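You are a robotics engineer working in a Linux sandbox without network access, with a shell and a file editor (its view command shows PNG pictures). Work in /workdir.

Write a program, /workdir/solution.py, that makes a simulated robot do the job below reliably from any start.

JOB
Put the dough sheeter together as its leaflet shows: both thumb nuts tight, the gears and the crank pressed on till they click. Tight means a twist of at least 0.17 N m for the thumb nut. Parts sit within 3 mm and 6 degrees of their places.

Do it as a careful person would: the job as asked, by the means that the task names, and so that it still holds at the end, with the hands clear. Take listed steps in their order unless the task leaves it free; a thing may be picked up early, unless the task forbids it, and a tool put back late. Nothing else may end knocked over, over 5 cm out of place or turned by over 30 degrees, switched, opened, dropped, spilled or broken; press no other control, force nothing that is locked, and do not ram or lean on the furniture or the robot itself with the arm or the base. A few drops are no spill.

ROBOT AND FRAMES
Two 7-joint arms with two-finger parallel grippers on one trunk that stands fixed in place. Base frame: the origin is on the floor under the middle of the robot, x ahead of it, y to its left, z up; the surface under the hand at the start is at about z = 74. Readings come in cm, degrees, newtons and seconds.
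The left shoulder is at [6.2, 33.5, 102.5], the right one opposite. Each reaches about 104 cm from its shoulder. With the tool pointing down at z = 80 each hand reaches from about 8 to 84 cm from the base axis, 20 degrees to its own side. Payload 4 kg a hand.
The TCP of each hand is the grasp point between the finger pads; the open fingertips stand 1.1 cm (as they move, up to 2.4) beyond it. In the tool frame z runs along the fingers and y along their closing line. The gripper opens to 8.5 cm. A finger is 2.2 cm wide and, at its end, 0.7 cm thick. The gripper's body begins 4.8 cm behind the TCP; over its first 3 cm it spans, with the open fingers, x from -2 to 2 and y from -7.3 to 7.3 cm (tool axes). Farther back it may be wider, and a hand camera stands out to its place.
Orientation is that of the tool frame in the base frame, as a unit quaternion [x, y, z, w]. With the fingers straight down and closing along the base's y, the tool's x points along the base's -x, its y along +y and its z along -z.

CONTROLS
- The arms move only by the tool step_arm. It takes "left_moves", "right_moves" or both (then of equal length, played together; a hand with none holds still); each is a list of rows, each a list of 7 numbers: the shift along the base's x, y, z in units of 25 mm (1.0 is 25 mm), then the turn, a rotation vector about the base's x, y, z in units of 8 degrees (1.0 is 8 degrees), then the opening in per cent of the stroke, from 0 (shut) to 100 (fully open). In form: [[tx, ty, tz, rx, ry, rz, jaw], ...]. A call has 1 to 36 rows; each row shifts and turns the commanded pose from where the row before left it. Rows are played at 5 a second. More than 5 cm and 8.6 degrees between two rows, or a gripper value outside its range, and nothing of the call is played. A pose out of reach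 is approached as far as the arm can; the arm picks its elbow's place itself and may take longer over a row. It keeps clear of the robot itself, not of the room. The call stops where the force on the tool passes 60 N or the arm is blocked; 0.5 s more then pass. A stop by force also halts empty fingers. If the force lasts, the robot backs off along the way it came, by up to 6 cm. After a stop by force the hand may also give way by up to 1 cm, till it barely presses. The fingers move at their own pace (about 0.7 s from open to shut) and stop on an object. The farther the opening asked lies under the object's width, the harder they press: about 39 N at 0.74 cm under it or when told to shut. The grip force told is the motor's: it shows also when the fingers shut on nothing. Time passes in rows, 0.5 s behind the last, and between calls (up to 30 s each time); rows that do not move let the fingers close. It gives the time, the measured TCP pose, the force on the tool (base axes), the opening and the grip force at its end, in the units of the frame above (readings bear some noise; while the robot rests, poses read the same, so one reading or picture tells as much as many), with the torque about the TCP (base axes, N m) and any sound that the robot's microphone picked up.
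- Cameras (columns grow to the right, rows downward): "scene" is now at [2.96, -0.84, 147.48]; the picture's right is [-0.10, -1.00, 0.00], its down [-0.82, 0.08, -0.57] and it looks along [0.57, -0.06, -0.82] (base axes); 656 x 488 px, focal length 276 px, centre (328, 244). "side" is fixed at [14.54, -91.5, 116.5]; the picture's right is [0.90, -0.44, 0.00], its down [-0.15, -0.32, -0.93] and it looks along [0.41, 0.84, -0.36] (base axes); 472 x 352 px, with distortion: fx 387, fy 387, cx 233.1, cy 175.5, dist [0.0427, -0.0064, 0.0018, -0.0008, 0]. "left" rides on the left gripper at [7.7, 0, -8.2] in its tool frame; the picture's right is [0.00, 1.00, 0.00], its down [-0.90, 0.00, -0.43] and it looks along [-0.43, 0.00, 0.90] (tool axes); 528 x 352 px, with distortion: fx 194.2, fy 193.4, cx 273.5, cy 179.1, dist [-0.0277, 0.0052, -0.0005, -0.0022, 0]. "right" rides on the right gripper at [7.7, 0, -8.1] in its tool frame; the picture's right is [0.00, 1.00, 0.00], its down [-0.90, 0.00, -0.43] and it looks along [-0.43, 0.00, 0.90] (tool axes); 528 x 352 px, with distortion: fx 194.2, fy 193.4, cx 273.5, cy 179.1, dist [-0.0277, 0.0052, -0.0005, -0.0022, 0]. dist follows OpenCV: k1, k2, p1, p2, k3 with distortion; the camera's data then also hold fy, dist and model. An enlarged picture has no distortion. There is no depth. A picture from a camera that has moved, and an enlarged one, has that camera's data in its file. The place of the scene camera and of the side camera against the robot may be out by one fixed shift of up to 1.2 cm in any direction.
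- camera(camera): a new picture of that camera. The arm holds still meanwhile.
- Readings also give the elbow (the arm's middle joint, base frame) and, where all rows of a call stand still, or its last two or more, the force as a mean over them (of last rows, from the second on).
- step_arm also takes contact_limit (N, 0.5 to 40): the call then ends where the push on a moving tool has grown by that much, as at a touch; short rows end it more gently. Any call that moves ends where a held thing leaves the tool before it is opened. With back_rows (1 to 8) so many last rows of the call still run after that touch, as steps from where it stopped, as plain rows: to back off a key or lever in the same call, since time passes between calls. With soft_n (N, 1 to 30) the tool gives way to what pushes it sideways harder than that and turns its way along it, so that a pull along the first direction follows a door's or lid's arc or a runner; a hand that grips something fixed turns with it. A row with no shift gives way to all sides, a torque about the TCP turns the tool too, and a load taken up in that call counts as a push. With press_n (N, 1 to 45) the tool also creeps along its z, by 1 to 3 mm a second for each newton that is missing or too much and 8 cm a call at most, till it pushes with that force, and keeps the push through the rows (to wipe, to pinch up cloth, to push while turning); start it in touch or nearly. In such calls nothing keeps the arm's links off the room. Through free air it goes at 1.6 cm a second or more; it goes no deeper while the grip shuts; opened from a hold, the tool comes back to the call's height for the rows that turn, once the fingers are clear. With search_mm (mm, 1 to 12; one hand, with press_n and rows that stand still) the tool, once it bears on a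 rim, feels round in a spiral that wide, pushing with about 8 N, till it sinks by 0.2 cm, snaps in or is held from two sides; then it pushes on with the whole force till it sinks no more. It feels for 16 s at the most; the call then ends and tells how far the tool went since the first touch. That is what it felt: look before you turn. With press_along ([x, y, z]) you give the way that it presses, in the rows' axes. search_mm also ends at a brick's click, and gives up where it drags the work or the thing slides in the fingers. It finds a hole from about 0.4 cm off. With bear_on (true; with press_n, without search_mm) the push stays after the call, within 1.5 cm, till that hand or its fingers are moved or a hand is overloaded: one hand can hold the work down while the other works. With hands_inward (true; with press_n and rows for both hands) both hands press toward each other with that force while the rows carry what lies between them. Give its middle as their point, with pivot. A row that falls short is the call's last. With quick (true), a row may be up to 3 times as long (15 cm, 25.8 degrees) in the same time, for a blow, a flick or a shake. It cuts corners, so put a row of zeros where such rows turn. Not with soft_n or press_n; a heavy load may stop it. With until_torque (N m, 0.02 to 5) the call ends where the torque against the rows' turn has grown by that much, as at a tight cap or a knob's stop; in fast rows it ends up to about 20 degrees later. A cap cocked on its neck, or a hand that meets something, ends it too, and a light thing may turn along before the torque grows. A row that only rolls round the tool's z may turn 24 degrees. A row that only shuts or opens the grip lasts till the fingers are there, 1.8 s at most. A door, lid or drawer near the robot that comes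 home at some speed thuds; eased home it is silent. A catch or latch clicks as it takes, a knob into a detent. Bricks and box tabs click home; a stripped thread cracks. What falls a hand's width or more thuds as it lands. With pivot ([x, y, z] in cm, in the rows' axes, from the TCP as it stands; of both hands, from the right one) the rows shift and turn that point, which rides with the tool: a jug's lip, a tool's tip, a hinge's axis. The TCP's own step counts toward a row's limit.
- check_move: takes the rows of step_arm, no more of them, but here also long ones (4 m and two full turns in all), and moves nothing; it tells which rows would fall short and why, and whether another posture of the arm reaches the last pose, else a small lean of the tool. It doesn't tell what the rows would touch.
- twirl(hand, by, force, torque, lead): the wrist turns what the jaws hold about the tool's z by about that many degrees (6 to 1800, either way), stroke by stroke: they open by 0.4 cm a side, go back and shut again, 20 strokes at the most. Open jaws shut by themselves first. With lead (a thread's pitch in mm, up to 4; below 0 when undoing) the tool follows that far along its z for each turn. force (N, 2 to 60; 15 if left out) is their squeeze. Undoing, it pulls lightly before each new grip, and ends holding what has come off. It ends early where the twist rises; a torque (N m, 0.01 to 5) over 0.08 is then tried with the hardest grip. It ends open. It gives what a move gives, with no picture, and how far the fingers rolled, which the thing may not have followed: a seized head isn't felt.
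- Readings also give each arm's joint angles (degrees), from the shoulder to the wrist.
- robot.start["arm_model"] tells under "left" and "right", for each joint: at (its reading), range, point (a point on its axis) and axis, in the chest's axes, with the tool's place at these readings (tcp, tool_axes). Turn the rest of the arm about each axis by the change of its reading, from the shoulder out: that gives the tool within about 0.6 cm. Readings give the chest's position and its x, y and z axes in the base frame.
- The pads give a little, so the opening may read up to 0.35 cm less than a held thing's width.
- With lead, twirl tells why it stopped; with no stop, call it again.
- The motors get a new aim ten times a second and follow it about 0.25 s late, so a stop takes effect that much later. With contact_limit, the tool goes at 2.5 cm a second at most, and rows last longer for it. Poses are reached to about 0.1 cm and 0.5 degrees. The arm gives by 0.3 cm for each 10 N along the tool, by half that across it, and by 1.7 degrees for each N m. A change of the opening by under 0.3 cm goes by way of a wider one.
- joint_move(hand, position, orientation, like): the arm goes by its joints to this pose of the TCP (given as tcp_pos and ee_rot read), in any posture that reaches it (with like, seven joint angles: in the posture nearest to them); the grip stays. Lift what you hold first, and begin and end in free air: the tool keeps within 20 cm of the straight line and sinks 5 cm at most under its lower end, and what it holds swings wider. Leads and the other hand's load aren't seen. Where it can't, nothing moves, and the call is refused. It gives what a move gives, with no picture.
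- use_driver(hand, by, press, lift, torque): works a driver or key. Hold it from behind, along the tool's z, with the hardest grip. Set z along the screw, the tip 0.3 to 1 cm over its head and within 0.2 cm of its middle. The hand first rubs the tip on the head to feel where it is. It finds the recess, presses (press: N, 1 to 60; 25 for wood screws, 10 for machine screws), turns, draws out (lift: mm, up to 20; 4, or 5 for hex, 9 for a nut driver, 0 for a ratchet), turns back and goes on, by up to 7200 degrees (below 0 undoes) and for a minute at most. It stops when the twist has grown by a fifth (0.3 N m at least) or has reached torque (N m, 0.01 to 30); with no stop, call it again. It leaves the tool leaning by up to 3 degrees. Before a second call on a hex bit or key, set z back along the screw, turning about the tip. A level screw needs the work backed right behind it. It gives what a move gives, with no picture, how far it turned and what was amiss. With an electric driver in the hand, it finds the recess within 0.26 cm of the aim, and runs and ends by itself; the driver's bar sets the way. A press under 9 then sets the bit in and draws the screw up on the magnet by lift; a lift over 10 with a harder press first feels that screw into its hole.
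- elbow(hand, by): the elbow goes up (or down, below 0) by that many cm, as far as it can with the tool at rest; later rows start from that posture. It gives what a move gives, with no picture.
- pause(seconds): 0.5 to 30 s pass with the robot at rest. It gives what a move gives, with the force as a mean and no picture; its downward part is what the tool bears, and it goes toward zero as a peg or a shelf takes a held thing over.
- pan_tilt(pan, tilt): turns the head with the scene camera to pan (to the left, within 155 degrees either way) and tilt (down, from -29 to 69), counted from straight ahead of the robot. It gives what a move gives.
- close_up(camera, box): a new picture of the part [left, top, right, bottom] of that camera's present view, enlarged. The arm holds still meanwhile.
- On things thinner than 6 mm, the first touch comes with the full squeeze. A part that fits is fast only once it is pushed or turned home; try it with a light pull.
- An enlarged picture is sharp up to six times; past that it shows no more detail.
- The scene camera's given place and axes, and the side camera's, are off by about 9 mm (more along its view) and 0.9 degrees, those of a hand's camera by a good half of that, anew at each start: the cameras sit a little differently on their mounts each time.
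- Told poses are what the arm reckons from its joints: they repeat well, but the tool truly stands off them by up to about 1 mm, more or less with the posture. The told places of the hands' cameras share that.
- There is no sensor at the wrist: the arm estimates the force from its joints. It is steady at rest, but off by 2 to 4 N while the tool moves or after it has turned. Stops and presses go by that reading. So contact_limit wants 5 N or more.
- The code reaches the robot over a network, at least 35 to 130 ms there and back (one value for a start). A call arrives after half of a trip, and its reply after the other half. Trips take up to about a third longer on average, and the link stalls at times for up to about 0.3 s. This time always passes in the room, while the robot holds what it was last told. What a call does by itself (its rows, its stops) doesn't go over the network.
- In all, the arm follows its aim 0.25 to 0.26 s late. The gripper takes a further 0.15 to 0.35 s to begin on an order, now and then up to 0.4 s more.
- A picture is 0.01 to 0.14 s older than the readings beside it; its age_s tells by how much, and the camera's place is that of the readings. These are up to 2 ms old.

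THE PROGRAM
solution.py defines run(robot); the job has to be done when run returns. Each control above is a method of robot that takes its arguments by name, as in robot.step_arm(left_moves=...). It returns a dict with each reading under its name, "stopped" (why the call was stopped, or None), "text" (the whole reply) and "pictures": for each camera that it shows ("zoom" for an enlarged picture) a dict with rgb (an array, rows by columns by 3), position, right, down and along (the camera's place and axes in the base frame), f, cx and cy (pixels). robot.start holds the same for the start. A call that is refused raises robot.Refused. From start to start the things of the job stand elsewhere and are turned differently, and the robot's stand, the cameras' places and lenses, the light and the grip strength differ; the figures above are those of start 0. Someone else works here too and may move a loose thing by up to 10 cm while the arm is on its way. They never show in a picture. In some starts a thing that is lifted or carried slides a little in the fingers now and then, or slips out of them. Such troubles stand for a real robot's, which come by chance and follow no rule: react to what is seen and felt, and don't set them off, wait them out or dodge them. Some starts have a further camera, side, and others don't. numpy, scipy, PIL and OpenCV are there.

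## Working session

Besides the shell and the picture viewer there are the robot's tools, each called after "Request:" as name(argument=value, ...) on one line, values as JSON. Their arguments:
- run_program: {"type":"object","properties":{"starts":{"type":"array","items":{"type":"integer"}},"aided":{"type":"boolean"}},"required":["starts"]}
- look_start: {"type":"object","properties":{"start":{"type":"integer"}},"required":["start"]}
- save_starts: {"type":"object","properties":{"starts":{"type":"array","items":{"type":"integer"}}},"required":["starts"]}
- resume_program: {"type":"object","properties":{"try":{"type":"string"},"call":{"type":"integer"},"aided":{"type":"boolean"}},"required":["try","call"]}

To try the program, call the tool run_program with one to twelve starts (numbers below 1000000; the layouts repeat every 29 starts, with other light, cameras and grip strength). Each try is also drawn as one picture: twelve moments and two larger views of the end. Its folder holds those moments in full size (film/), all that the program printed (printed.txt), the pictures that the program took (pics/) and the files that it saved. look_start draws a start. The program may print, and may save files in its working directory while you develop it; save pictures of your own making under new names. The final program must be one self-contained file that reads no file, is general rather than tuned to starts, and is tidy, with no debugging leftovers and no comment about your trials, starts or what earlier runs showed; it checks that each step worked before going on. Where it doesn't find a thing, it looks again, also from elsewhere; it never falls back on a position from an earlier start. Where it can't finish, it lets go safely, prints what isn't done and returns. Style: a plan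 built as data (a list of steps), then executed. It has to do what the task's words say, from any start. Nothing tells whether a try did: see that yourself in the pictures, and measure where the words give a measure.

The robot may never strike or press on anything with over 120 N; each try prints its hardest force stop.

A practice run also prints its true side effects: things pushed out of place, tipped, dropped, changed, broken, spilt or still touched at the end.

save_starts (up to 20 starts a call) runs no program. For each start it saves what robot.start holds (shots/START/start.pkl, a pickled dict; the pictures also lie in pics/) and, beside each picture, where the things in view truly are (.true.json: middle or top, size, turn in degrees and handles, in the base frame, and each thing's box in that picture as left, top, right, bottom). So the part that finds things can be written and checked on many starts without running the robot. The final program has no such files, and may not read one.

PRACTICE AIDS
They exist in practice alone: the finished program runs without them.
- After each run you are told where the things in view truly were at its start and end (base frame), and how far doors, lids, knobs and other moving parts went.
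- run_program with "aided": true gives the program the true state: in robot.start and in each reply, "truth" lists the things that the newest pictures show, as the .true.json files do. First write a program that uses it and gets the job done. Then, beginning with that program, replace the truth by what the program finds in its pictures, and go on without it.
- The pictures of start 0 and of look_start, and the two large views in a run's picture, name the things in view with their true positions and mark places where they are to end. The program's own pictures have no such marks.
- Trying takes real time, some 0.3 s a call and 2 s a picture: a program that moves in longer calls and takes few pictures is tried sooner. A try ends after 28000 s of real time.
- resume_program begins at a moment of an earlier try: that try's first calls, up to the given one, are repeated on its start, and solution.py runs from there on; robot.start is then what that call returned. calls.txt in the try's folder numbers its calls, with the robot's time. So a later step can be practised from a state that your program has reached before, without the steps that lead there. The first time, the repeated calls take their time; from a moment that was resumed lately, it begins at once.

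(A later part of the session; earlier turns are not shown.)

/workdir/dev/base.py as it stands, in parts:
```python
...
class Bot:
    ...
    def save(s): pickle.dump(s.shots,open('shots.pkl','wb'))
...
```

Request:
run_program(starts=[100,101,102,103,104,105,106,107])

```text
start 100: the program ran to its end; ended at 1273 s after 522 calls; force stops 0; side effects: none; picture: runs/043_start100/film.png
truly, at the start (base frame, cm): sheeter frame middle [57.8, -3.1, 82.9], turned -90.0 degrees; roller scraper middle [46.8, 40.1, 75.8], turned 145.0 degrees; steel roller middle [57.5, 15.5, 76.5], turned -90.0 degrees; blue roller middle [56.3, 22.5, 76.5], turned -90.0 degrees; bearing block middle [59.0, -31.3, 75.8], turned 33.0 degrees; bearing cap middle [40.3, 20.1, 76.2], turned 161.0 degrees; feed shelf middle [43.0, -31.5, 75.0], turned -2.0 degrees; bearing block middle [36.0, -20.6, 75.8], turned 118.0 degrees; bearing cap middle [39.3, -2.8, 76.2], turned 38.0 degrees; feed shelf middle [48.4, -45.5, 75.0], turned 163.0 degrees; tie bar middle [54.0, 30.1, 75.1], turned 2.0 degrees; gear guard middle [46.6, -20.5, 80.2], turned -64.0 degrees; thumb nut middle [44.6, -13.6, 74.9], turned -71.0 degrees; thumb nut middle [53.4, -20.8, 74.9], turned -128.0 degrees; brass gear middle [66.6, -22.6, 76.5], turned -180.0 degrees; black gear middle [66.6, -27.4, 76.5], turned -180.0 degrees
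truly, at the end (base frame, cm): sheeter frame middle [57.8, -3.1, 82.9], turned -90.0 degrees; roller scraper middle [57.8, -1.9, 77.2], turned 90.0 degrees; steel roller middle [57.8, -4.0, 81.2], turned -180.0 degrees; blue roller middle [57.8, -2.7, 85.5], turned -180.0 degrees; bearing block middle [57.8, 7.9, 84.0], turned 90.0 degrees; bearing cap middle [57.9, -11.8, 88.5], turned 90.0 degrees; feed shelf middle [63.8, -1.9, 83.6], turned -90.0 degrees; bearing block middle [57.9, -11.8, 84.0], turned 90.0 degrees; bearing cap middle [57.8, 7.9, 88.5], turned -90.0 degrees; feed shelf middle [51.8, -1.9, 83.6], turned 89.0 degrees; tie bar middle [60.6, -2.0, 90.4], turned -90.0 degrees; gear guard middle [57.9, -14.0, 84.2], turned -90.0 degrees; thumb nut middle [60.6, -11.7, 91.0], turned -119.0 degrees; thumb nut middle [60.5, 7.9, 91.0], turned 126.0 degrees; brass gear middle [57.8, -13.6, 81.2], turned -180.0 degrees; black gear middle [57.8, -13.6, 85.5], turned -180.0 degrees
Done: find the frame and the parts
Done: have the frame within reach
Done: make room round the frame
Done: lay the scraper in the base's channel
Done: lay the steel roller in the lower slots
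Done: slide a bearing block in at the gear end
Done: slide a bearing block in at the plain end
Done: lay the blue roller on the blocks
Done: set a feed shelf on the pins of the studs' side
Done: set a feed shelf on the pins of the other side
Done: set a bearing cap on the gear end
Done: set a bearing cap on the plain end
Done: lay the tie bar over the studs
Done: put a thumb nut on the gear end's stud
Done: screw the gear end's thumb nut tight
Done: put a thumb nut on the plain end's stud
Done: screw the plain end's thumb nut tight
Done: press the brass gear on the steel roller
Done: press the black gear on the blue roller
Done: stand the gear guard in its pocket
Done: press the crank on the steel roller
Done: see that the shelves and the guard still sit

start 101: the program ran to its end; ended at 1295 s after 556 calls; force stops 0; side effects: none; picture: runs/043_start101/film.png
truly, at the start (base frame, cm): sheeter frame middle [54.7, 13.0, 82.9], turned -86.0 degrees; roller scraper middle [37.9, 50.0, 75.8], turned 3.0 degrees; steel roller middle [52.5, 30.5, 76.5], turned -90.0 degrees; blue roller middle [51.3, 37.5, 76.5], turned -90.0 degrees; bearing block middle [30.8, 31.4, 75.8], turned 143.0 degrees; bearing cap middle [30.8, 24.4, 76.3], turned -102.0 degrees; feed shelf middle [43.7, -18.4, 75.0], turned -1.0 degrees; bearing block middle [35.8, 36.2, 75.8], turned -136.0 degrees; bearing cap middle [33.8, 6.2, 76.2], turned -137.0 degrees; feed shelf middle [37.6, -31.1, 75.0], turned -32.0 degrees; tie bar middle [49.5, 43.4, 75.1], turned 2.0 degrees; gear guard middle [74.3, -18.5, 80.2], turned 162.0 degrees; thumb nut middle [41.9, 2.8, 74.9], turned 107.0 degrees; thumb nut middle [52.3, -10.5, 74.9], turned -103.0 degrees;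 brass gear middle [61.6, -7.6, 76.5], turned -180.0 degrees; black gear middle [61.6, -12.4, 76.5], turned -180.0 degrees
truly, at the end (base frame, cm): sheeter frame middle [54.7, 13.0, 82.9], turned -86.0 degrees; roller scraper middle [54.6, 14.1, 77.2], turned -87.0 degrees; steel roller middle [54.7, 12.2, 81.2], turned -176.0 degrees; blue roller middle [54.6, 13.5, 85.5], turned -176.0 degrees; bearing block middle [54.0, 24.0, 84.0], turned -86.0 degrees; bearing cap middle [55.2, 4.3, 88.5], turned -86.0 degrees; feed shelf middle [60.5, 14.5, 83.6], turned 93.0 degrees; bearing block middle [55.2, 4.4, 84.0], turned -86.0 degrees; bearing cap middle [54.0, 23.9, 88.5], turned -87.0 degrees; feed shelf middle [48.6, 13.8, 83.6], turned 94.0 degrees; tie bar middle [57.2, 14.3, 90.4], turned -86.0 degrees; gear guard middle [55.4, 2.1, 84.2], turned -86.0 degrees; thumb nut middle [56.7, 24.1, 91.0], turned 167.0 degrees; thumb nut middle [57.9, 4.6, 91.0], turned -97.0 degrees; brass gear middle [55.3, 2.5, 81.2], turned -176.0 degrees; black gear middle [55.3, 2.6, 85.5], turned -176.0 degrees
Done: find the frame and the parts
Done: have the frame within reach
Done: make room round the frame
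Done: lay the scraper in the base's channel
Done: lay the steel roller in the lower slots
Done: slide a bearing block in at the gear end
Done: slide a bearing block in at the plain end
Done: lay the blue roller on the blocks
Done: set a feed shelf on the pins of the studs' side
Done: set a feed shelf on the pins of the other side
Setback (set a bearing cap on the gear end): the bearing cap slipped out of the fingers
Done: set a bearing cap on the gear end
Done: set a bearing cap on the plain end
Done: lay the tie bar over the studs
Done: put a thumb nut on the gear end's stud
Done: screw the gear end's thumb nut tight
Done: put a thumb nut on the plain end's stud
Done: screw the plain end's thumb nut tight
Done: press the brass gear on the steel roller
Done: press the black gear on the blue roller
Setback (stand the gear guard in its pocket): the gear guard stopped 0.6 cm short of its seat
Done: stand the gear guard in its pocket
Done: press the crank on the steel roller
Done: see that the shelves and the guard still sit

start 102: the program ran to its end; ended at 1161 s after 484 calls; force stops 0; side effects: none; picture: runs/043_start102/film.png
truly, at the start (base frame, cm): sheeter frame middle [58.1, 2.4, 82.9], turned -86.0 degrees; roller scraper middle [53.1, 44.1, 75.8], turned 158.0 degrees; steel roller middle [52.5, 20.5, 76.5], turned -90.0 degrees; blue roller middle [51.3, 27.5, 76.5], turned -90.0 degrees; bearing block middle [30.8, -3.5, 75.8], turned 142.0 degrees; bearing cap middle [30.2, 13.1, 76.3], turned 89.0 degrees; feed shelf middle [46.0, -20.3, 75.0], turned -176.0 degrees; bearing block middle [36.5, 0.7, 75.8], turned 115.0 degrees; bearing cap middle [42.5, -12.3, 76.2], turned -66.0 degrees; feed shelf middle [39.2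, -38.2, 75.0], turned 28.0 degrees; tie bar middle [34.7, 29.3, 75.1], turned 96.0 degrees; gear guard middle [73.8, -26.1, 80.2], turned -126.0 degrees; thumb nut middle [43.0, -1.5, 74.9], turned -117.0 degrees; thumb nut middle [38.8, -6.4, 74.9], turned 89.0 degrees; brass gear middle [61.6, -17.6, 76.5], turned -180.0 degrees; black gear middle [61.6, -22.4, 76.5], turned -180.0 degrees
truly, at the end (base frame, cm): sheeter frame middle [58.1, 2.4, 82.9], turned -86.0 degrees; roller scraper middle [58.0, 3.6, 77.2], turned 94.0 degrees; steel roller middle [58.1, 1.6, 81.2], turned -176.0 degrees; blue roller middle [58.0, 2.9, 85.5], turned -176.0 degrees; bearing block middle [57.3, 13.4, 84.0], turned -86.0 degrees; bearing cap middle [57.3, 13.4, 88.5], turned -87.0 degrees; feed shelf middle [63.9, 4.0, 83.6], turned 94.0 degrees; bearing block middle [58.6, -6.2, 84.0], turned 94.0 degrees; bearing cap middle [58.6, -6.2, 88.5], turned -87.0 degrees; feed shelf middle [52.0, 3.3, 83.6], turned 93.0 degrees; tie bar middle [60.7, 3.8, 90.4], turned 94.0 degrees; gear guard middle [58.8, -8.4, 84.2], turned -87.0 degrees; thumb nut middle [60.1, 13.6, 91.0], turned -162.0 degrees; thumb nut middle [61.3, -6.0, 91.0], turned 77.0 degrees; brass gear middle [58.7, -8.0, 81.2], turned -176.0 degrees; black gear middle [58.7, -8.0, 85.5], turned -176.0 degrees
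Done: find the frame and the parts
Done: have the frame within reach
Done: make room round the frame
Done: lay the scraper in the base's channel
Done: lay the steel roller in the lower slots
Done: slide a bearing block in at the gear end
Done: slide a bearing block in at the plain end
Done: lay the blue roller on the blocks
Done: set a feed shelf on the pins of the studs' side
Done: set a feed shelf on the pins of the other side
Done: set a bearing cap on the gear end
Done: set a bearing cap on the plain end
Done: lay the tie bar over the studs
Done: put a thumb nut on the gear end's stud
Done: screw the gear end's thumb nut tight
Done: put a thumb nut on the plain end's stud
Done: screw the plain end's thumb nut tight
Done: press the brass gear on the steel roller
Done: press the black gear on the blue roller
Done: stand the gear guard in its pocket
Done: press the crank on the steel roller
Done: see that the shelves and the guard still sit

start 103: the program ran to its end; ended at 1264 s after 510 calls; force stops 0; side effects: none; picture: runs/043_start103/film.png
truly, at the start (base frame, cm): sheeter frame middle [61.5, 0.9, 82.9], turned -79.0 degrees; roller scraper middle [45.7, 45.3, 75.8], turned -124.0 degrees; steel roller middle [57.5, 20.5, 76.5], turned -90.0 degrees; blue roller middle [56.3, 27.5, 76.5], turned -90.0 degrees; bearing block middle [47.7, 5.9, 75.8], turned -4.0 degrees; bearing cap middle [37.7, 22.1, 76.2], turned 1.0 degrees; feed shelf middle [46.0, -23.7, 75.0], turned -10.0 degrees; bearing block middle [36.8, -7.7, 75.8], turned -119.0 degrees; bearing cap middle [42.7, 0.2, 76.2], turned 112.0 degrees; feed shelf middle [48.7, -43.3, 75.0], turned 11.0 degrees; tie bar middle [56.2, 32.7, 75.1], turned -1.0 degrees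; gear guard middle [58.0, -15.7, 80.2], turned 96.0 degrees; thumb nut middle [58.6, -21.6, 74.9], turned 65.0 degrees; thumb nut middle [45.9, -12.8, 74.9], turned -180.0 degrees; brass gear middle [66.6, -17.6, 76.5], turned -180.0 degrees; black gear middle [66.6, -22.4, 76.5], turned -180.0 degrees
truly, at the end (base frame, cm): sheeter frame middle [61.5, 0.9, 82.9], turned -79.0 degrees; roller scraper middle [61.3, 2.0, 77.2], turned 101.0 degrees; steel roller middle [61.6, 0.1, 81.2], turned -169.0 degrees; blue roller middle [61.4, 1.4, 85.5], turned -169.0 degrees; bearing block middle [59.4, 11.7, 84.0], turned -79.0 degrees; bearing cap middle [59.5, 11.7, 88.5], turned -79.0 degrees; feed shelf middle [67.2, 3.1, 83.6], turned -79.0 degrees; bearing block middle [63.1, -7.6, 84.0], turned -79.0 degrees; bearing cap middle [63.1, -7.6, 88.5], turned 100.0 degrees; feed shelf middle [55.4, 0.9, 83.6], turned 101.0 degrees; tie bar middle [64.0, 2.6, 90.4], turned -79.0 degrees; gear guard middle [63.5, -9.8, 84.2], turned -79.0 degrees; thumb nut middle [62.1, 12.2, 91.0], turned -49.0 degrees; thumb nut middle [65.7, -7.1, 91.0], turned -179.0 degrees; brass gear middle [63.4, -9.4, 81.2], turned -169.0 degrees; black gear middle [63.5, -9.4, 85.5], turned -169.0 degrees
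Done: find the frame and the parts
Done: have the frame within reach
Done: make room round the frame
Done: lay the scraper in the base's channel
Done: lay the steel roller in the lower slots
Done: slide a bearing block in at the gear end
Done: slide a bearing block in at the plain end
Done: lay the blue roller on the blocks
Done: set a feed shelf on the pins of the studs' side
Done: set a feed shelf on the pins of the other side
Done: set a bearing cap on the gear end
Done: set a bearing cap on the plain end
Done: lay the tie bar over the studs
Done: put a thumb nut on the gear end's stud
Done: screw the gear end's thumb nut tight
Done: put a thumb nut on the plain end's stud
Done: screw the plain end's thumb nut tight
Done: press the brass gear on the steel roller
Done: press the black gear on the blue roller
Done: stand the gear guard in its pocket
Done: press the crank on the steel roller
Done: see that the shelves and the guard still sit

start 104: the program ran to its end; ended at 1459 s after 561 calls; force stops 0; side effects: none; picture: runs/043_start104/film.png
truly, at the start (base frame, cm): sheeter frame middle [64.1, 3.5, 82.9], turned -180.0 degrees; roller scraper middle [58.0, 46.5, 75.8], turned 165.0 degrees; steel roller middle [62.6, 25.5, 76.5], turned -90.0 degrees; blue roller middle [61.3, 32.5, 76.5], turned -90.0 degrees; bearing block middle [42.9, 27.2, 75.8], turned -2.0 degrees; bearing cap middle [67.1, 15.3, 76.2], turned 88.0 degrees; feed shelf middle [53.5, -19.5, 75.0], turned 171.0 degrees; bearing block middle [42.7, -4.8, 75.8], turned -9.0 degrees; bearing cap middle [51.7, -10.6, 76.2], turned 105.0 degrees; feed shelf middle [47.4, -31.4, 75.0], turned -5.0 degrees; tie bar middle [65.5, 38.9, 75.1], turned -8.0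 degrees; gear guard middle [71.5, -22.8, 80.6], turned -90.0 degrees; thumb nut middle [47.8, -0.7, 74.9], turned -129.0 degrees; thumb nut middle [77.3, -11.1, 74.9], turned -95.0 degrees; brass gear middle [71.6, -12.6, 76.5], turned 180.0 degrees; black gear middle [71.6, -17.4, 76.5], turned 180.0 degrees
truly, at the end (base frame, cm): sheeter frame middle [53.0, 3.6, 82.9], turned -179.0 degrees; roller scraper middle [54.2, 3.6, 77.2], turned -179.0 degrees; steel roller middle [52.2, 3.6, 81.2], turned 91.0 degrees; blue roller middle [53.5, 3.5, 85.5], turned 91.0 degrees; bearing block middle [64.0, 3.8, 84.0], turned 1.0 degrees; bearing cap middle [44.4, 3.5, 88.5], turned 1.0 degrees; feed shelf middle [54.3, -2.4, 83.6], turned -180.0 degrees; bearing block middle [44.4, 3.4, 84.0], turned 1.0 degrees; bearing cap middle [64.1, 3.8, 88.5], turned -179.0 degrees; feed shelf middle [54.1, 9.5, 83.6], turned 1.0 degrees; tie bar middle [54.3, 0.9, 90.4], turned 1.0 degrees; gear guard middle [42.2, 3.4, 84.2], turned -179.0 degrees; thumb nut middle [44.5, 0.7, 91.0], turned -60.0 degrees; thumb nut middle [64.1, 1.1, 91.0], turned -101.0 degrees; brass gear middle [42.5, 3.4, 81.2], turned 91.0 degrees; black gear middle [42.6, 3.3, 85.5], turned 91.0 degrees
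Done: find the frame and the parts
Done: have the frame within reach
Done: make room round the frame
Done: lay the scraper in the base's channel
Done: lay the steel roller in the lower slots
Done: slide a bearing block in at the gear end
Done: slide a bearing block in at the plain end
Done: lay the blue roller on the blocks
Done: set a feed shelf on the pins of the studs' side
Done: set a feed shelf on the pins of the other side
Done: set a bearing cap on the gear end
Done: set a bearing cap on the plain end
Done: lay the tie bar over the studs
Done: put a thumb nut on the gear end's stud
Done: screw the gear end's thumb nut tight
Done: put a thumb nut on the plain end's stud
Done: screw the plain end's thumb nut tight
Done: press the brass gear on the steel roller
Done: press the black gear on the blue roller
Done: stand the gear guard in its pocket
Done: press the crank on the steel roller
Done: see that the shelves and the guard still sit

start 105: the program ran to its end; ended at 1298 s after 551 calls; force stops 0; side effects: none; picture: runs/043_start105/film.png
truly, at the start (base frame, cm): sheeter frame middle [53.2, 16.8, 82.9], turned -90.0 degrees; roller scraper middle [43.2, 61.4, 75.8], turned 40.0 degrees; steel roller middle [52.5, 35.5, 76.5], turned -90.0 degrees; blue roller middle [51.3, 42.5, 76.5], turned -90.0 degrees; bearing block middle [66.5, 17.5, 75.8], turned -69.0 degrees; bearing cap middle [33.1, 41.7, 76.2], turned -35.0 degrees; feed shelf middle [43.6, -6.5, 75.0], turned 11.0 degrees; bearing block middle [32.2, 10.5, 75.8], turned -144.0 degrees; bearing cap middle [41.1, 21.6, 76.2], turned -10.0 degrees; feed shelf middle [40.4, -25.7, 75.0], turned 27.0 degrees; tie bar middle [43.2, 49.4, 75.1], turned -4.0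 degrees; gear guard middle [54.7, 1.3, 80.2], turned 92.0 degrees; thumb nut middle [66.3, 4.6, 74.9], turned -160.0 degrees; thumb nut middle [40.0, 13.4, 74.9], turned 38.0 degrees; brass gear middle [61.6, -2.6, 76.5], turned -180.0 degrees; black gear middle [61.6, -7.4, 76.5], turned -180.0 degrees
truly, at the end (base frame, cm): sheeter frame middle [53.2, 16.8, 82.9], turned -90.0 degrees; roller scraper middle [53.2, 18.1, 77.2], turned -90.0 degrees; steel roller middle [53.2, 16.0, 81.2], turned -180.0 degrees; blue roller middle [53.2, 17.3, 85.5], turned 180.0 degrees; bearing block middle [53.2, 27.9, 84.0], turned -90.0 degrees; bearing cap middle [53.2, 8.2, 88.5], turned -90.0 degrees; feed shelf middle [47.2, 18.0, 83.6], turned 90.0 degrees; bearing block middle [53.2, 8.2, 84.0], turned -90.0 degrees; bearing cap middle [53.2, 27.8, 88.5], turned -90.0 degrees; feed shelf middle [59.2, 18.0, 83.6], turned 90.0 degrees; tie bar middle [56.0, 18.0, 90.4], turned -90.0 degrees; gear guard middle [53.2, 6.0, 84.2], turned -90.0 degrees; thumb nut middle [55.9, 8.2, 91.0], turned 168.0 degrees; thumb nut middle [55.9, 27.8, 91.0], turned 13.0 degrees; brass gear middle [53.2, 6.4, 81.2], turned -180.0 degrees; black gear middle [53.2, 6.4, 85.5], turned 180.0 degrees
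Done: find the frame and the parts
Done: have the frame within reach
Done: make room round the frame
Done: lay the scraper in the base's channel
Done: lay the steel roller in the lower slots
Done: slide a bearing block in at the gear end
Done: slide a bearing block in at the plain end
Done: lay the blue roller on the blocks
Done: set a feed shelf on the pins of the studs' side
Done: set a feed shelf on the pins of the other side
Done: set a bearing cap on the gear end
Done: set a bearing cap on the plain end
Done: lay the tie bar over the studs
Done: put a thumb nut on the gear end's stud
Done: screw the gear end's thumb nut tight
Done: put a thumb nut on the plain end's stud
Done: screw the plain end's thumb nut tight
Done: press the brass gear on the steel roller
Done: press the black gear on the blue roller
Done: stand the gear guard in its pocket
Done: press the crank on the steel roller
Done: see that the shelves and the guard still sit

start 106: the program ran to its end; ended at 1305 s after 534 calls; force stops 0; side effects: none; picture: runs/043_start106/film.png
truly, at the start (base frame, cm): sheeter frame middle [50.9, -6.5, 82.9], turned 98.0 degrees; roller scraper middle [41.3, 39.1, 75.8], turned 46.0 degrees; steel roller middle [47.5, 15.5, 76.5], turned -90.0 degrees; blue roller middle [46.3, 22.5, 76.5], turned -90.0 degrees; bearing block middle [24.7, 5.0, 75.8], turned 164.0 degrees; bearing cap middle [31.8, 8.5, 76.7], turned -90.0 degrees; feed shelf middle [41.1, -32.8, 75.0], turned 180.0 degrees; bearing block middle [33.9, -12.0, 75.8], turned -41.0 degrees; bearing cap middle [28.5, -8.7, 76.2], turned -161.0 degrees; feed shelf middle [35.9, -45.4, 75.0], turned 164.0 degrees; tie bar middle [25.4, 26.1, 75.1], turned -86.0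 degrees; gear guard middle [65.5, -29.0, 80.2], turned -13.0 degrees; thumb nut middle [26.0, -23.7, 74.9], turned -29.0 degrees; thumb nut middle [35.4, -24.5, 74.9], turned -84.0 degrees; brass gear middle [56.6, -22.6, 76.5], turned -180.0 degrees; black gear middle [56.6, -27.4, 76.5], turned -180.0 degrees
truly, at the end (base frame, cm): sheeter frame middle [50.9, -6.5, 82.9], turned 98.0 degrees; roller scraper middle [51.1, -7.8, 77.2], turned -82.0 degrees; steel roller middle [50.8, -5.7, 81.2], turned -172.0 degrees; blue roller middle [50.9, -7.0, 85.5], turned 8.0 degrees; bearing block middle [52.4, -17.4, 84.0], turned -82.0 degrees; bearing cap middle [52.3, -17.4, 88.5], turned -82.0 degrees; feed shelf middle [45.2, -8.5, 83.6], turned -82.0 degrees; bearing block middle [49.7, 2.0, 84.0], turned 98.0 degrees; bearing cap middle [49.8, 2.0, 88.5], turned 98.0 degrees; feed shelf middle [57.0, -6.8, 83.6], turned 98.0 degrees; tie bar middle [48.4, -8.0, 90.4], turned -82.0 degrees; gear guard middle [49.4, 4.3, 84.2], turned 98.0 degrees; thumb nut middle [49.7, -17.8, 91.0], turned -53.0 degrees; thumb nut middle [47.1, 1.7, 91.0], turned -77.0 degrees; brass gear middle [49.5, 3.9, 81.2], turned -172.0 degrees; black gear middle [49.4, 3.8, 85.5], turned 8.0 degrees
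Done: find the frame and the parts
Done: have the frame within reach
Done: make room round the frame
Done: lay the scraper in the base's channel
Done: lay the steel roller in the lower slots
Done: slide a bearing block in at the gear end
Done: slide a bearing block in at the plain end
Done: lay the blue roller on the blocks
Done: set a feed shelf on the pins of the studs' side
Done: set a feed shelf on the pins of the other side
Done: set a bearing cap on the gear end
Done: set a bearing cap on the plain end
Done: lay the tie bar over the studs
Done: put a thumb nut on the gear end's stud
Done: screw the gear end's thumb nut tight
Done: put a thumb nut on the plain end's stud
Done: screw the plain end's thumb nut tight
Done: press the brass gear on the steel roller
Done: press the black gear on the blue roller
Done: stand the gear guard in its pocket
Setback (press the crank on the steel roller): the crank slipped out of the fingers
Done: press the crank on the steel roller
Done: see that the shelves and the guard still sit

start 107: the program ran to its end; ended at 1356 s after 569 calls; force stops 0; side effects: none; picture: runs/043_start107/film.png
truly, at the start (base frame, cm): sheeter frame middle [63.9, 4.4, 82.9], turned -82.0 degrees; roller scraper middle [50.1, 45.6, 75.8], turned -157.0 degrees; steel roller middle [62.5, 25.5, 76.5], turned -90.0 degrees; blue roller middle [61.3, 32.5, 76.5], turned -90.0 degrees; bearing block middle [49.6, 6.4, 75.8], turned 128.0 degrees; bearing cap middle [43.2, 28.5, 76.2], turned -151.0 degrees; feed shelf middle [55.4, -19.9, 75.0], turned 75.0 degrees; bearing block middle [49.8, -5.6, 75.8], turned 111.0 degrees; bearing cap middle [40.5, 10.6, 76.2], turned -35.0 degrees; feed shelf middle [51.8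, -36.3, 75.0], turned -172.0 degrees; tie bar middle [71.6, 39.4, 75.1], turned 3.0 degrees; gear guard middle [45.0, -19.0, 80.2], turned 77.0 degrees; thumb nut middle [46.6, -1.0, 74.9], turned 77.0 degrees; thumb nut middle [40.7, 2.3, 74.9], turned -161.0 degrees; brass gear middle [71.6, -12.6, 76.5], turned -180.0 degrees; black gear middle [71.6, -17.4, 76.5], turned -180.0 degrees
truly, at the end (base frame, cm): sheeter frame middle [63.0, 4.4, 82.9], turned -82.0 degrees; roller scraper middle [62.8, 5.5, 77.2], turned 98.0 degrees; steel roller middle [63.1, 3.6, 81.2], turned 8.0 degrees; blue roller middle [63.0, 4.9, 85.5], turned -172.0 degrees; bearing block middle [64.3, -4.1, 84.0], turned -82.0 degrees; bearing cap middle [61.4, 15.2, 88.5], turned 98.0 degrees; feed shelf middle [68.7, 6.4, 83.6], turned 98.0 degrees; bearing block middle [61.4, 15.3, 84.0], turned 98.0 degrees; bearing cap middle [64.3, -4.2, 88.5], turned -82.0 degrees; feed shelf middle [56.9, 4.6, 83.6], turned -81.0 degrees; tie bar middle [65.5, 5.9, 90.4], turned -82.0 degrees; gear guard middle [64.6, -6.3, 84.2], turned -82.0 degrees; thumb nut middle [66.9, -3.7, 91.0], turned 56.0 degrees; thumb nut middle [64.0, 15.6, 91.0], turned 175.0 degrees; brass gear middle [64.5, -6.0, 81.2], turned -172.0 degrees; black gear middle [64.5, -5.9, 85.5], turned -172.0 degrees
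Done: find the frame and the parts
Done: have the frame within reach
Done: make room round the frame
Done: lay the scraper in the base's channel
Done: lay the steel roller in the lower slots
Done: slide a bearing block in at the gear end
Setback (slide a bearing block in at the plain end): the bearing block stopped 0.3 cm short of its seat
Done: slide a bearing block in at the plain end
Done: lay the blue roller on the blocks
Done: set a feed shelf on the pins of the studs' side
Done: set a feed shelf on the pins of the other side
Done: set a bearing cap on the gear end
Done: set a bearing cap on the plain end
Done: lay the tie bar over the studs
Done: put a thumb nut on the gear end's stud
Done: screw the gear end's thumb nut tight
Done: put a thumb nut on the plain end's stud
Done: screw the plain end's thumb nut tight
Done: press the brass gear on the steel roller
Done: press the black gear on the blue roller
Done: stand the gear guard in its pocket
Setback (press the crank on the steel roller): the crank slipped out of the fingers
Setback (press the crank on the steel roller): the crank slipped out of the fingers
Done: press the crank on the steel roller
Done: see that the shelves and the guard still sit
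```

```bash
cd /workdir && ls runs/043_start107 runs/043_start107/film | head -40; ls runs/043_start107/pics | tail -8; tail -30 runs/043_start107/calls.txt | cut -c1-220
```

```text
runs/043_start107:
calls.txt
film
film.png
pics
printed.txt
solution.py

runs/043_start107/film:
00_0s.png
01_52s.png
02_116s.png
03_182s.png
04_231s.png
05_328s.png
06_410s.png
07_575s.png
08_720s.png
09_990s.png
10_1178s.png
11_1356s.png
614_zoom.json
614_zoom.png
615_zoom.json
615_zoom.png
617_zoom.json
617_zoom.png
618_zoom.json
618_zoom.png
540 1301.6 s close_up
541 1309.7 s joint_move
542 1312.7 s step_arm
543 1312.7 s close_up
544 1313.5 s step_arm
545 1317.5 s step_arm
546 1318.9 s step_arm
547 1320.0 s step_arm
548 1323.0 s step_arm
549 1324.6 s joint_move
550 1324.6 s close_up
551 1332.6 s step_arm
552 1332.7 s close_up
553 1334.1 s step_arm
554 1337.1 s step_arm
555 1338.5 s step_arm
556 1340.3 s step_arm
557 1340.3 s close_up
558 1342.5 s step_arm
559 1345.9 s joint_move
560 1347.5 s step_arm
561 1347.5 s close_up
562 1347.6 s close_up
563 1350.0 s joint_move
564 1350.1 s close_up
565 1350.2 s close_up
566 1351.9 s joint_move
567 1352.0 s close_up
568 1352.0 s close_up
569 1356.4 s joint_move
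```

View /workdir/runs/043_start107/film.png

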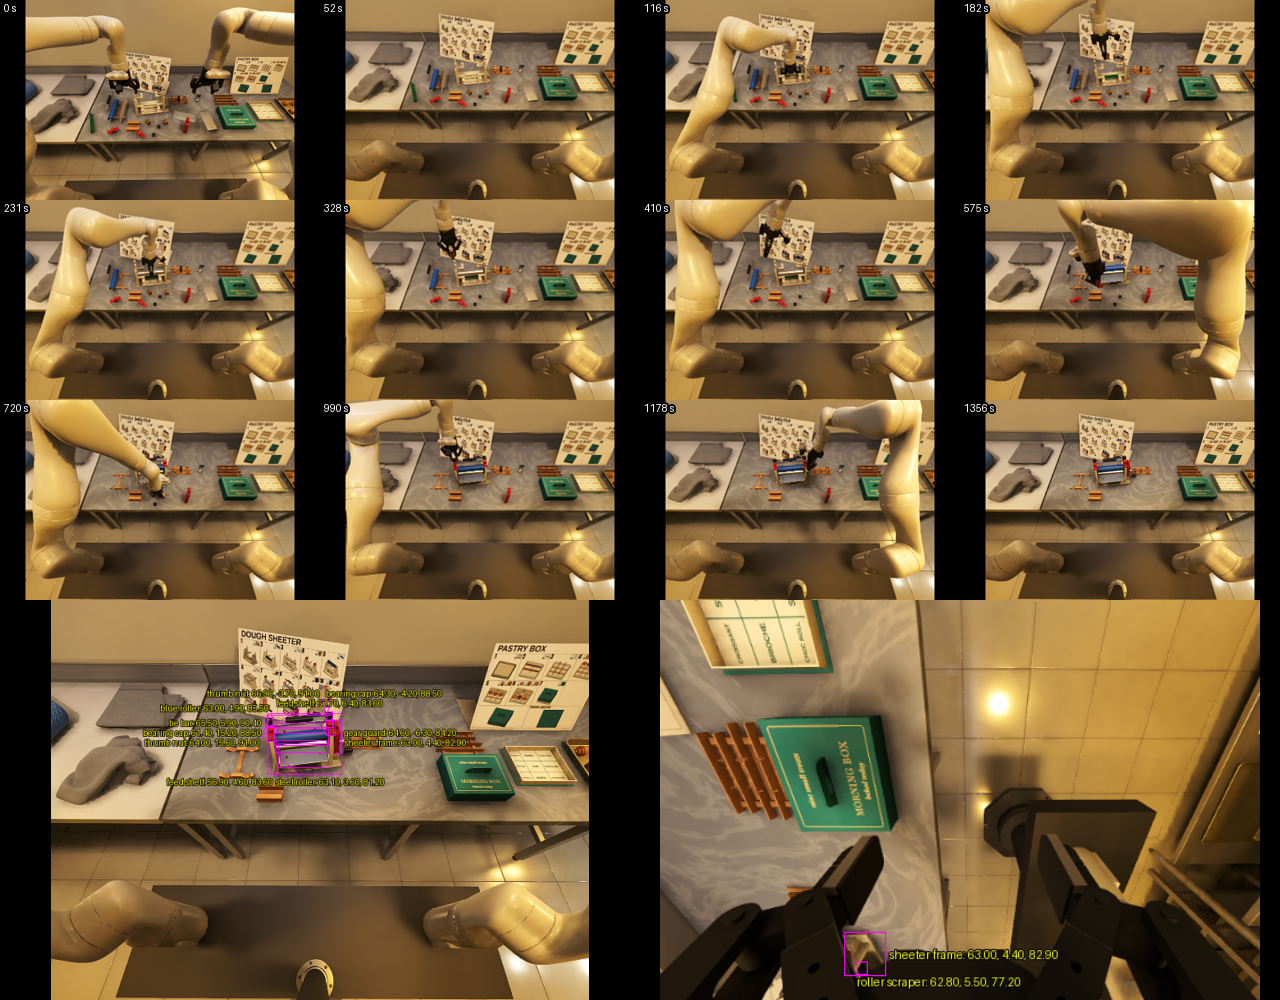

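```bash
cd /workdir && cat tools/ov.py; sed -n '/def recheck/,/^PLAN/p' src/80_plan.py | head -80; grep -n "def " src/80_plan.py src/75_fitter.py
```

```text
import sys,glob,cv2; sys.path.insert(0,'/workdir/tools')
from ortho import pack
d=sorted(glob.glob('/workdir/runs/%s'%sys.argv[1].replace('_','_start')))[-1]
ims=[]; W=528
for a in sys.argv[2:]:
    if a[0]=='w': W=int(a[1:]); continue
    if '_' in a: d=sorted(glob.glob('/workdir/runs/%s'%a.replace('_','_start')))[-1]; continue
    for f in sorted(glob.glob(d+('/dbg/%03d_*.jpg'%int(a) if a.isdigit() else '/dbg/*%s*.jpg'%a))):
        im=cv2.imread(f); k=W/im.shape[1]; ims.append(cv2.resize(im,None,fx=k,fy=k,interpolation=cv2.INTER_AREA))
pack(ims,'a')
src/80_plan.py:19:    def seats(self):
src/80_plan.py:49:def run(robot):
src/75_fitter.py:15:    def __init__(self, robot):
src/75_fitter.py:23:    def carry_out(self, step):
src/75_fitter.py:41:    def trying(self, tool):
src/75_fitter.py:47:    def stand_down(self):
src/75_fitter.py:56:    def use(self, name):
src/75_fitter.py:66:    def overview(self):
src/75_fitter.py:71:    def view_of(self, point, radius, names=None, focal=190, handicap=lambda tool: 0):
src/75_fitter.py:73:        def drawback(tool):
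src/75_fitter.py:87:    def views_of(self, marks, count, things, radius, names=None, focal=190, suits=lambda way: True):
src/75_fitter.py:89:        def hidden(tool):
src/75_fitter.py:95:        def handicap(tool):
src/75_fitter.py:110:    def calibrate(self, name):
src/75_fitter.py:131:    def survey(self, step):
src/75_fitter.py:149:    def find_missing(self):
src/75_fitter.py:154:    def seek(self, kind):
src/75_fitter.py:158:        def shows(view, low, high, leaning=False):
src/75_fitter.py:170:        def shows_near(place):
src/75_fitter.py:180:        def shows_among(marks):
src/75_fitter.py:196:    def inspect(self, thing, name=None):
src/75_fitter.py:211:    def tip_merit(self, thing, where):
src/75_fitter.py:221:    def sight_hold(self, *points):
src/75_fitter.py:228:    def sight(self, points):
src/75_fitter.py:237:    def seat_berth(self, step):
src/75_fitter.py:242:    def route(self, thing, berths, things=None, names=HANDS, choices=None):
src/75_fitter.py:250:    def routes_to_seat(self, thing, step):
src/75_fitter.py:265:    def onward(self, berth, roughly=False):
src/75_fitter.py:273:    def pick(self, thing, route):
src/75_fitter.py:303:    def fetch(self, thing, routes, depth=0):
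src/75_fitter.py:321:    def hand_over(self, grasp):
src/75_fitter.py:340:    def let_go(self, visit):
src/75_fitter.py:348:    def set_down(self, spots=()):
src/75_fitter.py:369:    def move_aside(self, thing, depth=0):
src/75_fitter.py:378:        def berth(spots, costs=0.0):
src/75_fitter.py:381:        def onward_costs(spots):
src/75_fitter.py:387:        def routes(_):
src/75_fitter.py:402:    def uncover(self, thing):
src/75_fitter.py:415:    def shove(self, thing):
src/75_fitter.py:435:    def as_built(self, until=None):
src/75_fitter.py:441:    def reaches(self, step):
src/75_fitter.py:449:    def in_the_way(self, lane):
src/75_fitter.py:453:    def needed_pushes(self):
src/75_fitter.py:458:        def serves(where):
src/75_fitter.py:477:    def bring_near(self, step):
src/75_fitter.py:491:    def push_frame(self, push):
src/75_fitter.py:514:    def make_room(self, step):
src/75_fitter.py:526:    def fit(self, step):
src/75_fitter.py:541:    def handiest(self, step):
src/75_fitter.py:542:        def cost(thing):
src/75_fitter.py:549:    def bring_home(self, step):
src/75_fitter.py:575:    def feel_home(self, goal, out, clicks):
src/75_fitter.py:579:        def short():
src/75_fitter.py:582:        def clicked():
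src/75_fitter.py:585:        def arrived():
src/75_fitter.py:589:        def arrived_beside(offset):
src/75_fitter.py:593:        def arrived_by_search():
src/75_fitter.py:605:    def confirm(self, step, thing):
src/75_fitter.py:620:    def recheck(self, step):
src/75_fitter.py:634:    def stroke(name, nut, things):
src/75_fitter.py:647:    def screw(self, step):
src/75_fitter.py:673:    def run_down(self, tools, angle):
src/75_fitter.py:687:    def tighten(self):
```

```bash
cd /workdir && cat > tools/ends.py <<'EOF'
import sys,glob,os
from PIL import Image, ImageDraw
run=sys.argv[1]; idx=[int(a) for a in sys.argv[2:]] or [-7,-6,-5]
ds=sorted(glob.glob(f'/workdir/runs/{run}_start*'))
W,H=330,240
cols=2*len(idx) if len(idx)<=2 else len(idx)
cells=[]
for d in ds:
    ps=sorted(glob.glob(d+'/pics/*.png'),key=lambda p:int(os.path.basename(p).split('_')[0]))
    for i in idx:
        im=Image.open(ps[i]).convert('RGB'); im.thumbnail((W,H))
        ImageDraw.Draw(im).text((3,3),d.split('start')[1]+' '+os.path.basename(ps[i]),fill=(0,255,0))
        cells.append(im)
rows=(len(cells)+cols-1)//cols
o=Image.new('RGB',(W*cols,H*rows))
for k,c in enumerate(cells): o.paste(c,(k%cols*W,k//cols*H))
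o.save('/workdir/view/a.png')
EOF
python3 tools/ends.py 043 -8 -7 -6 -5
```

```text
(no output)
```

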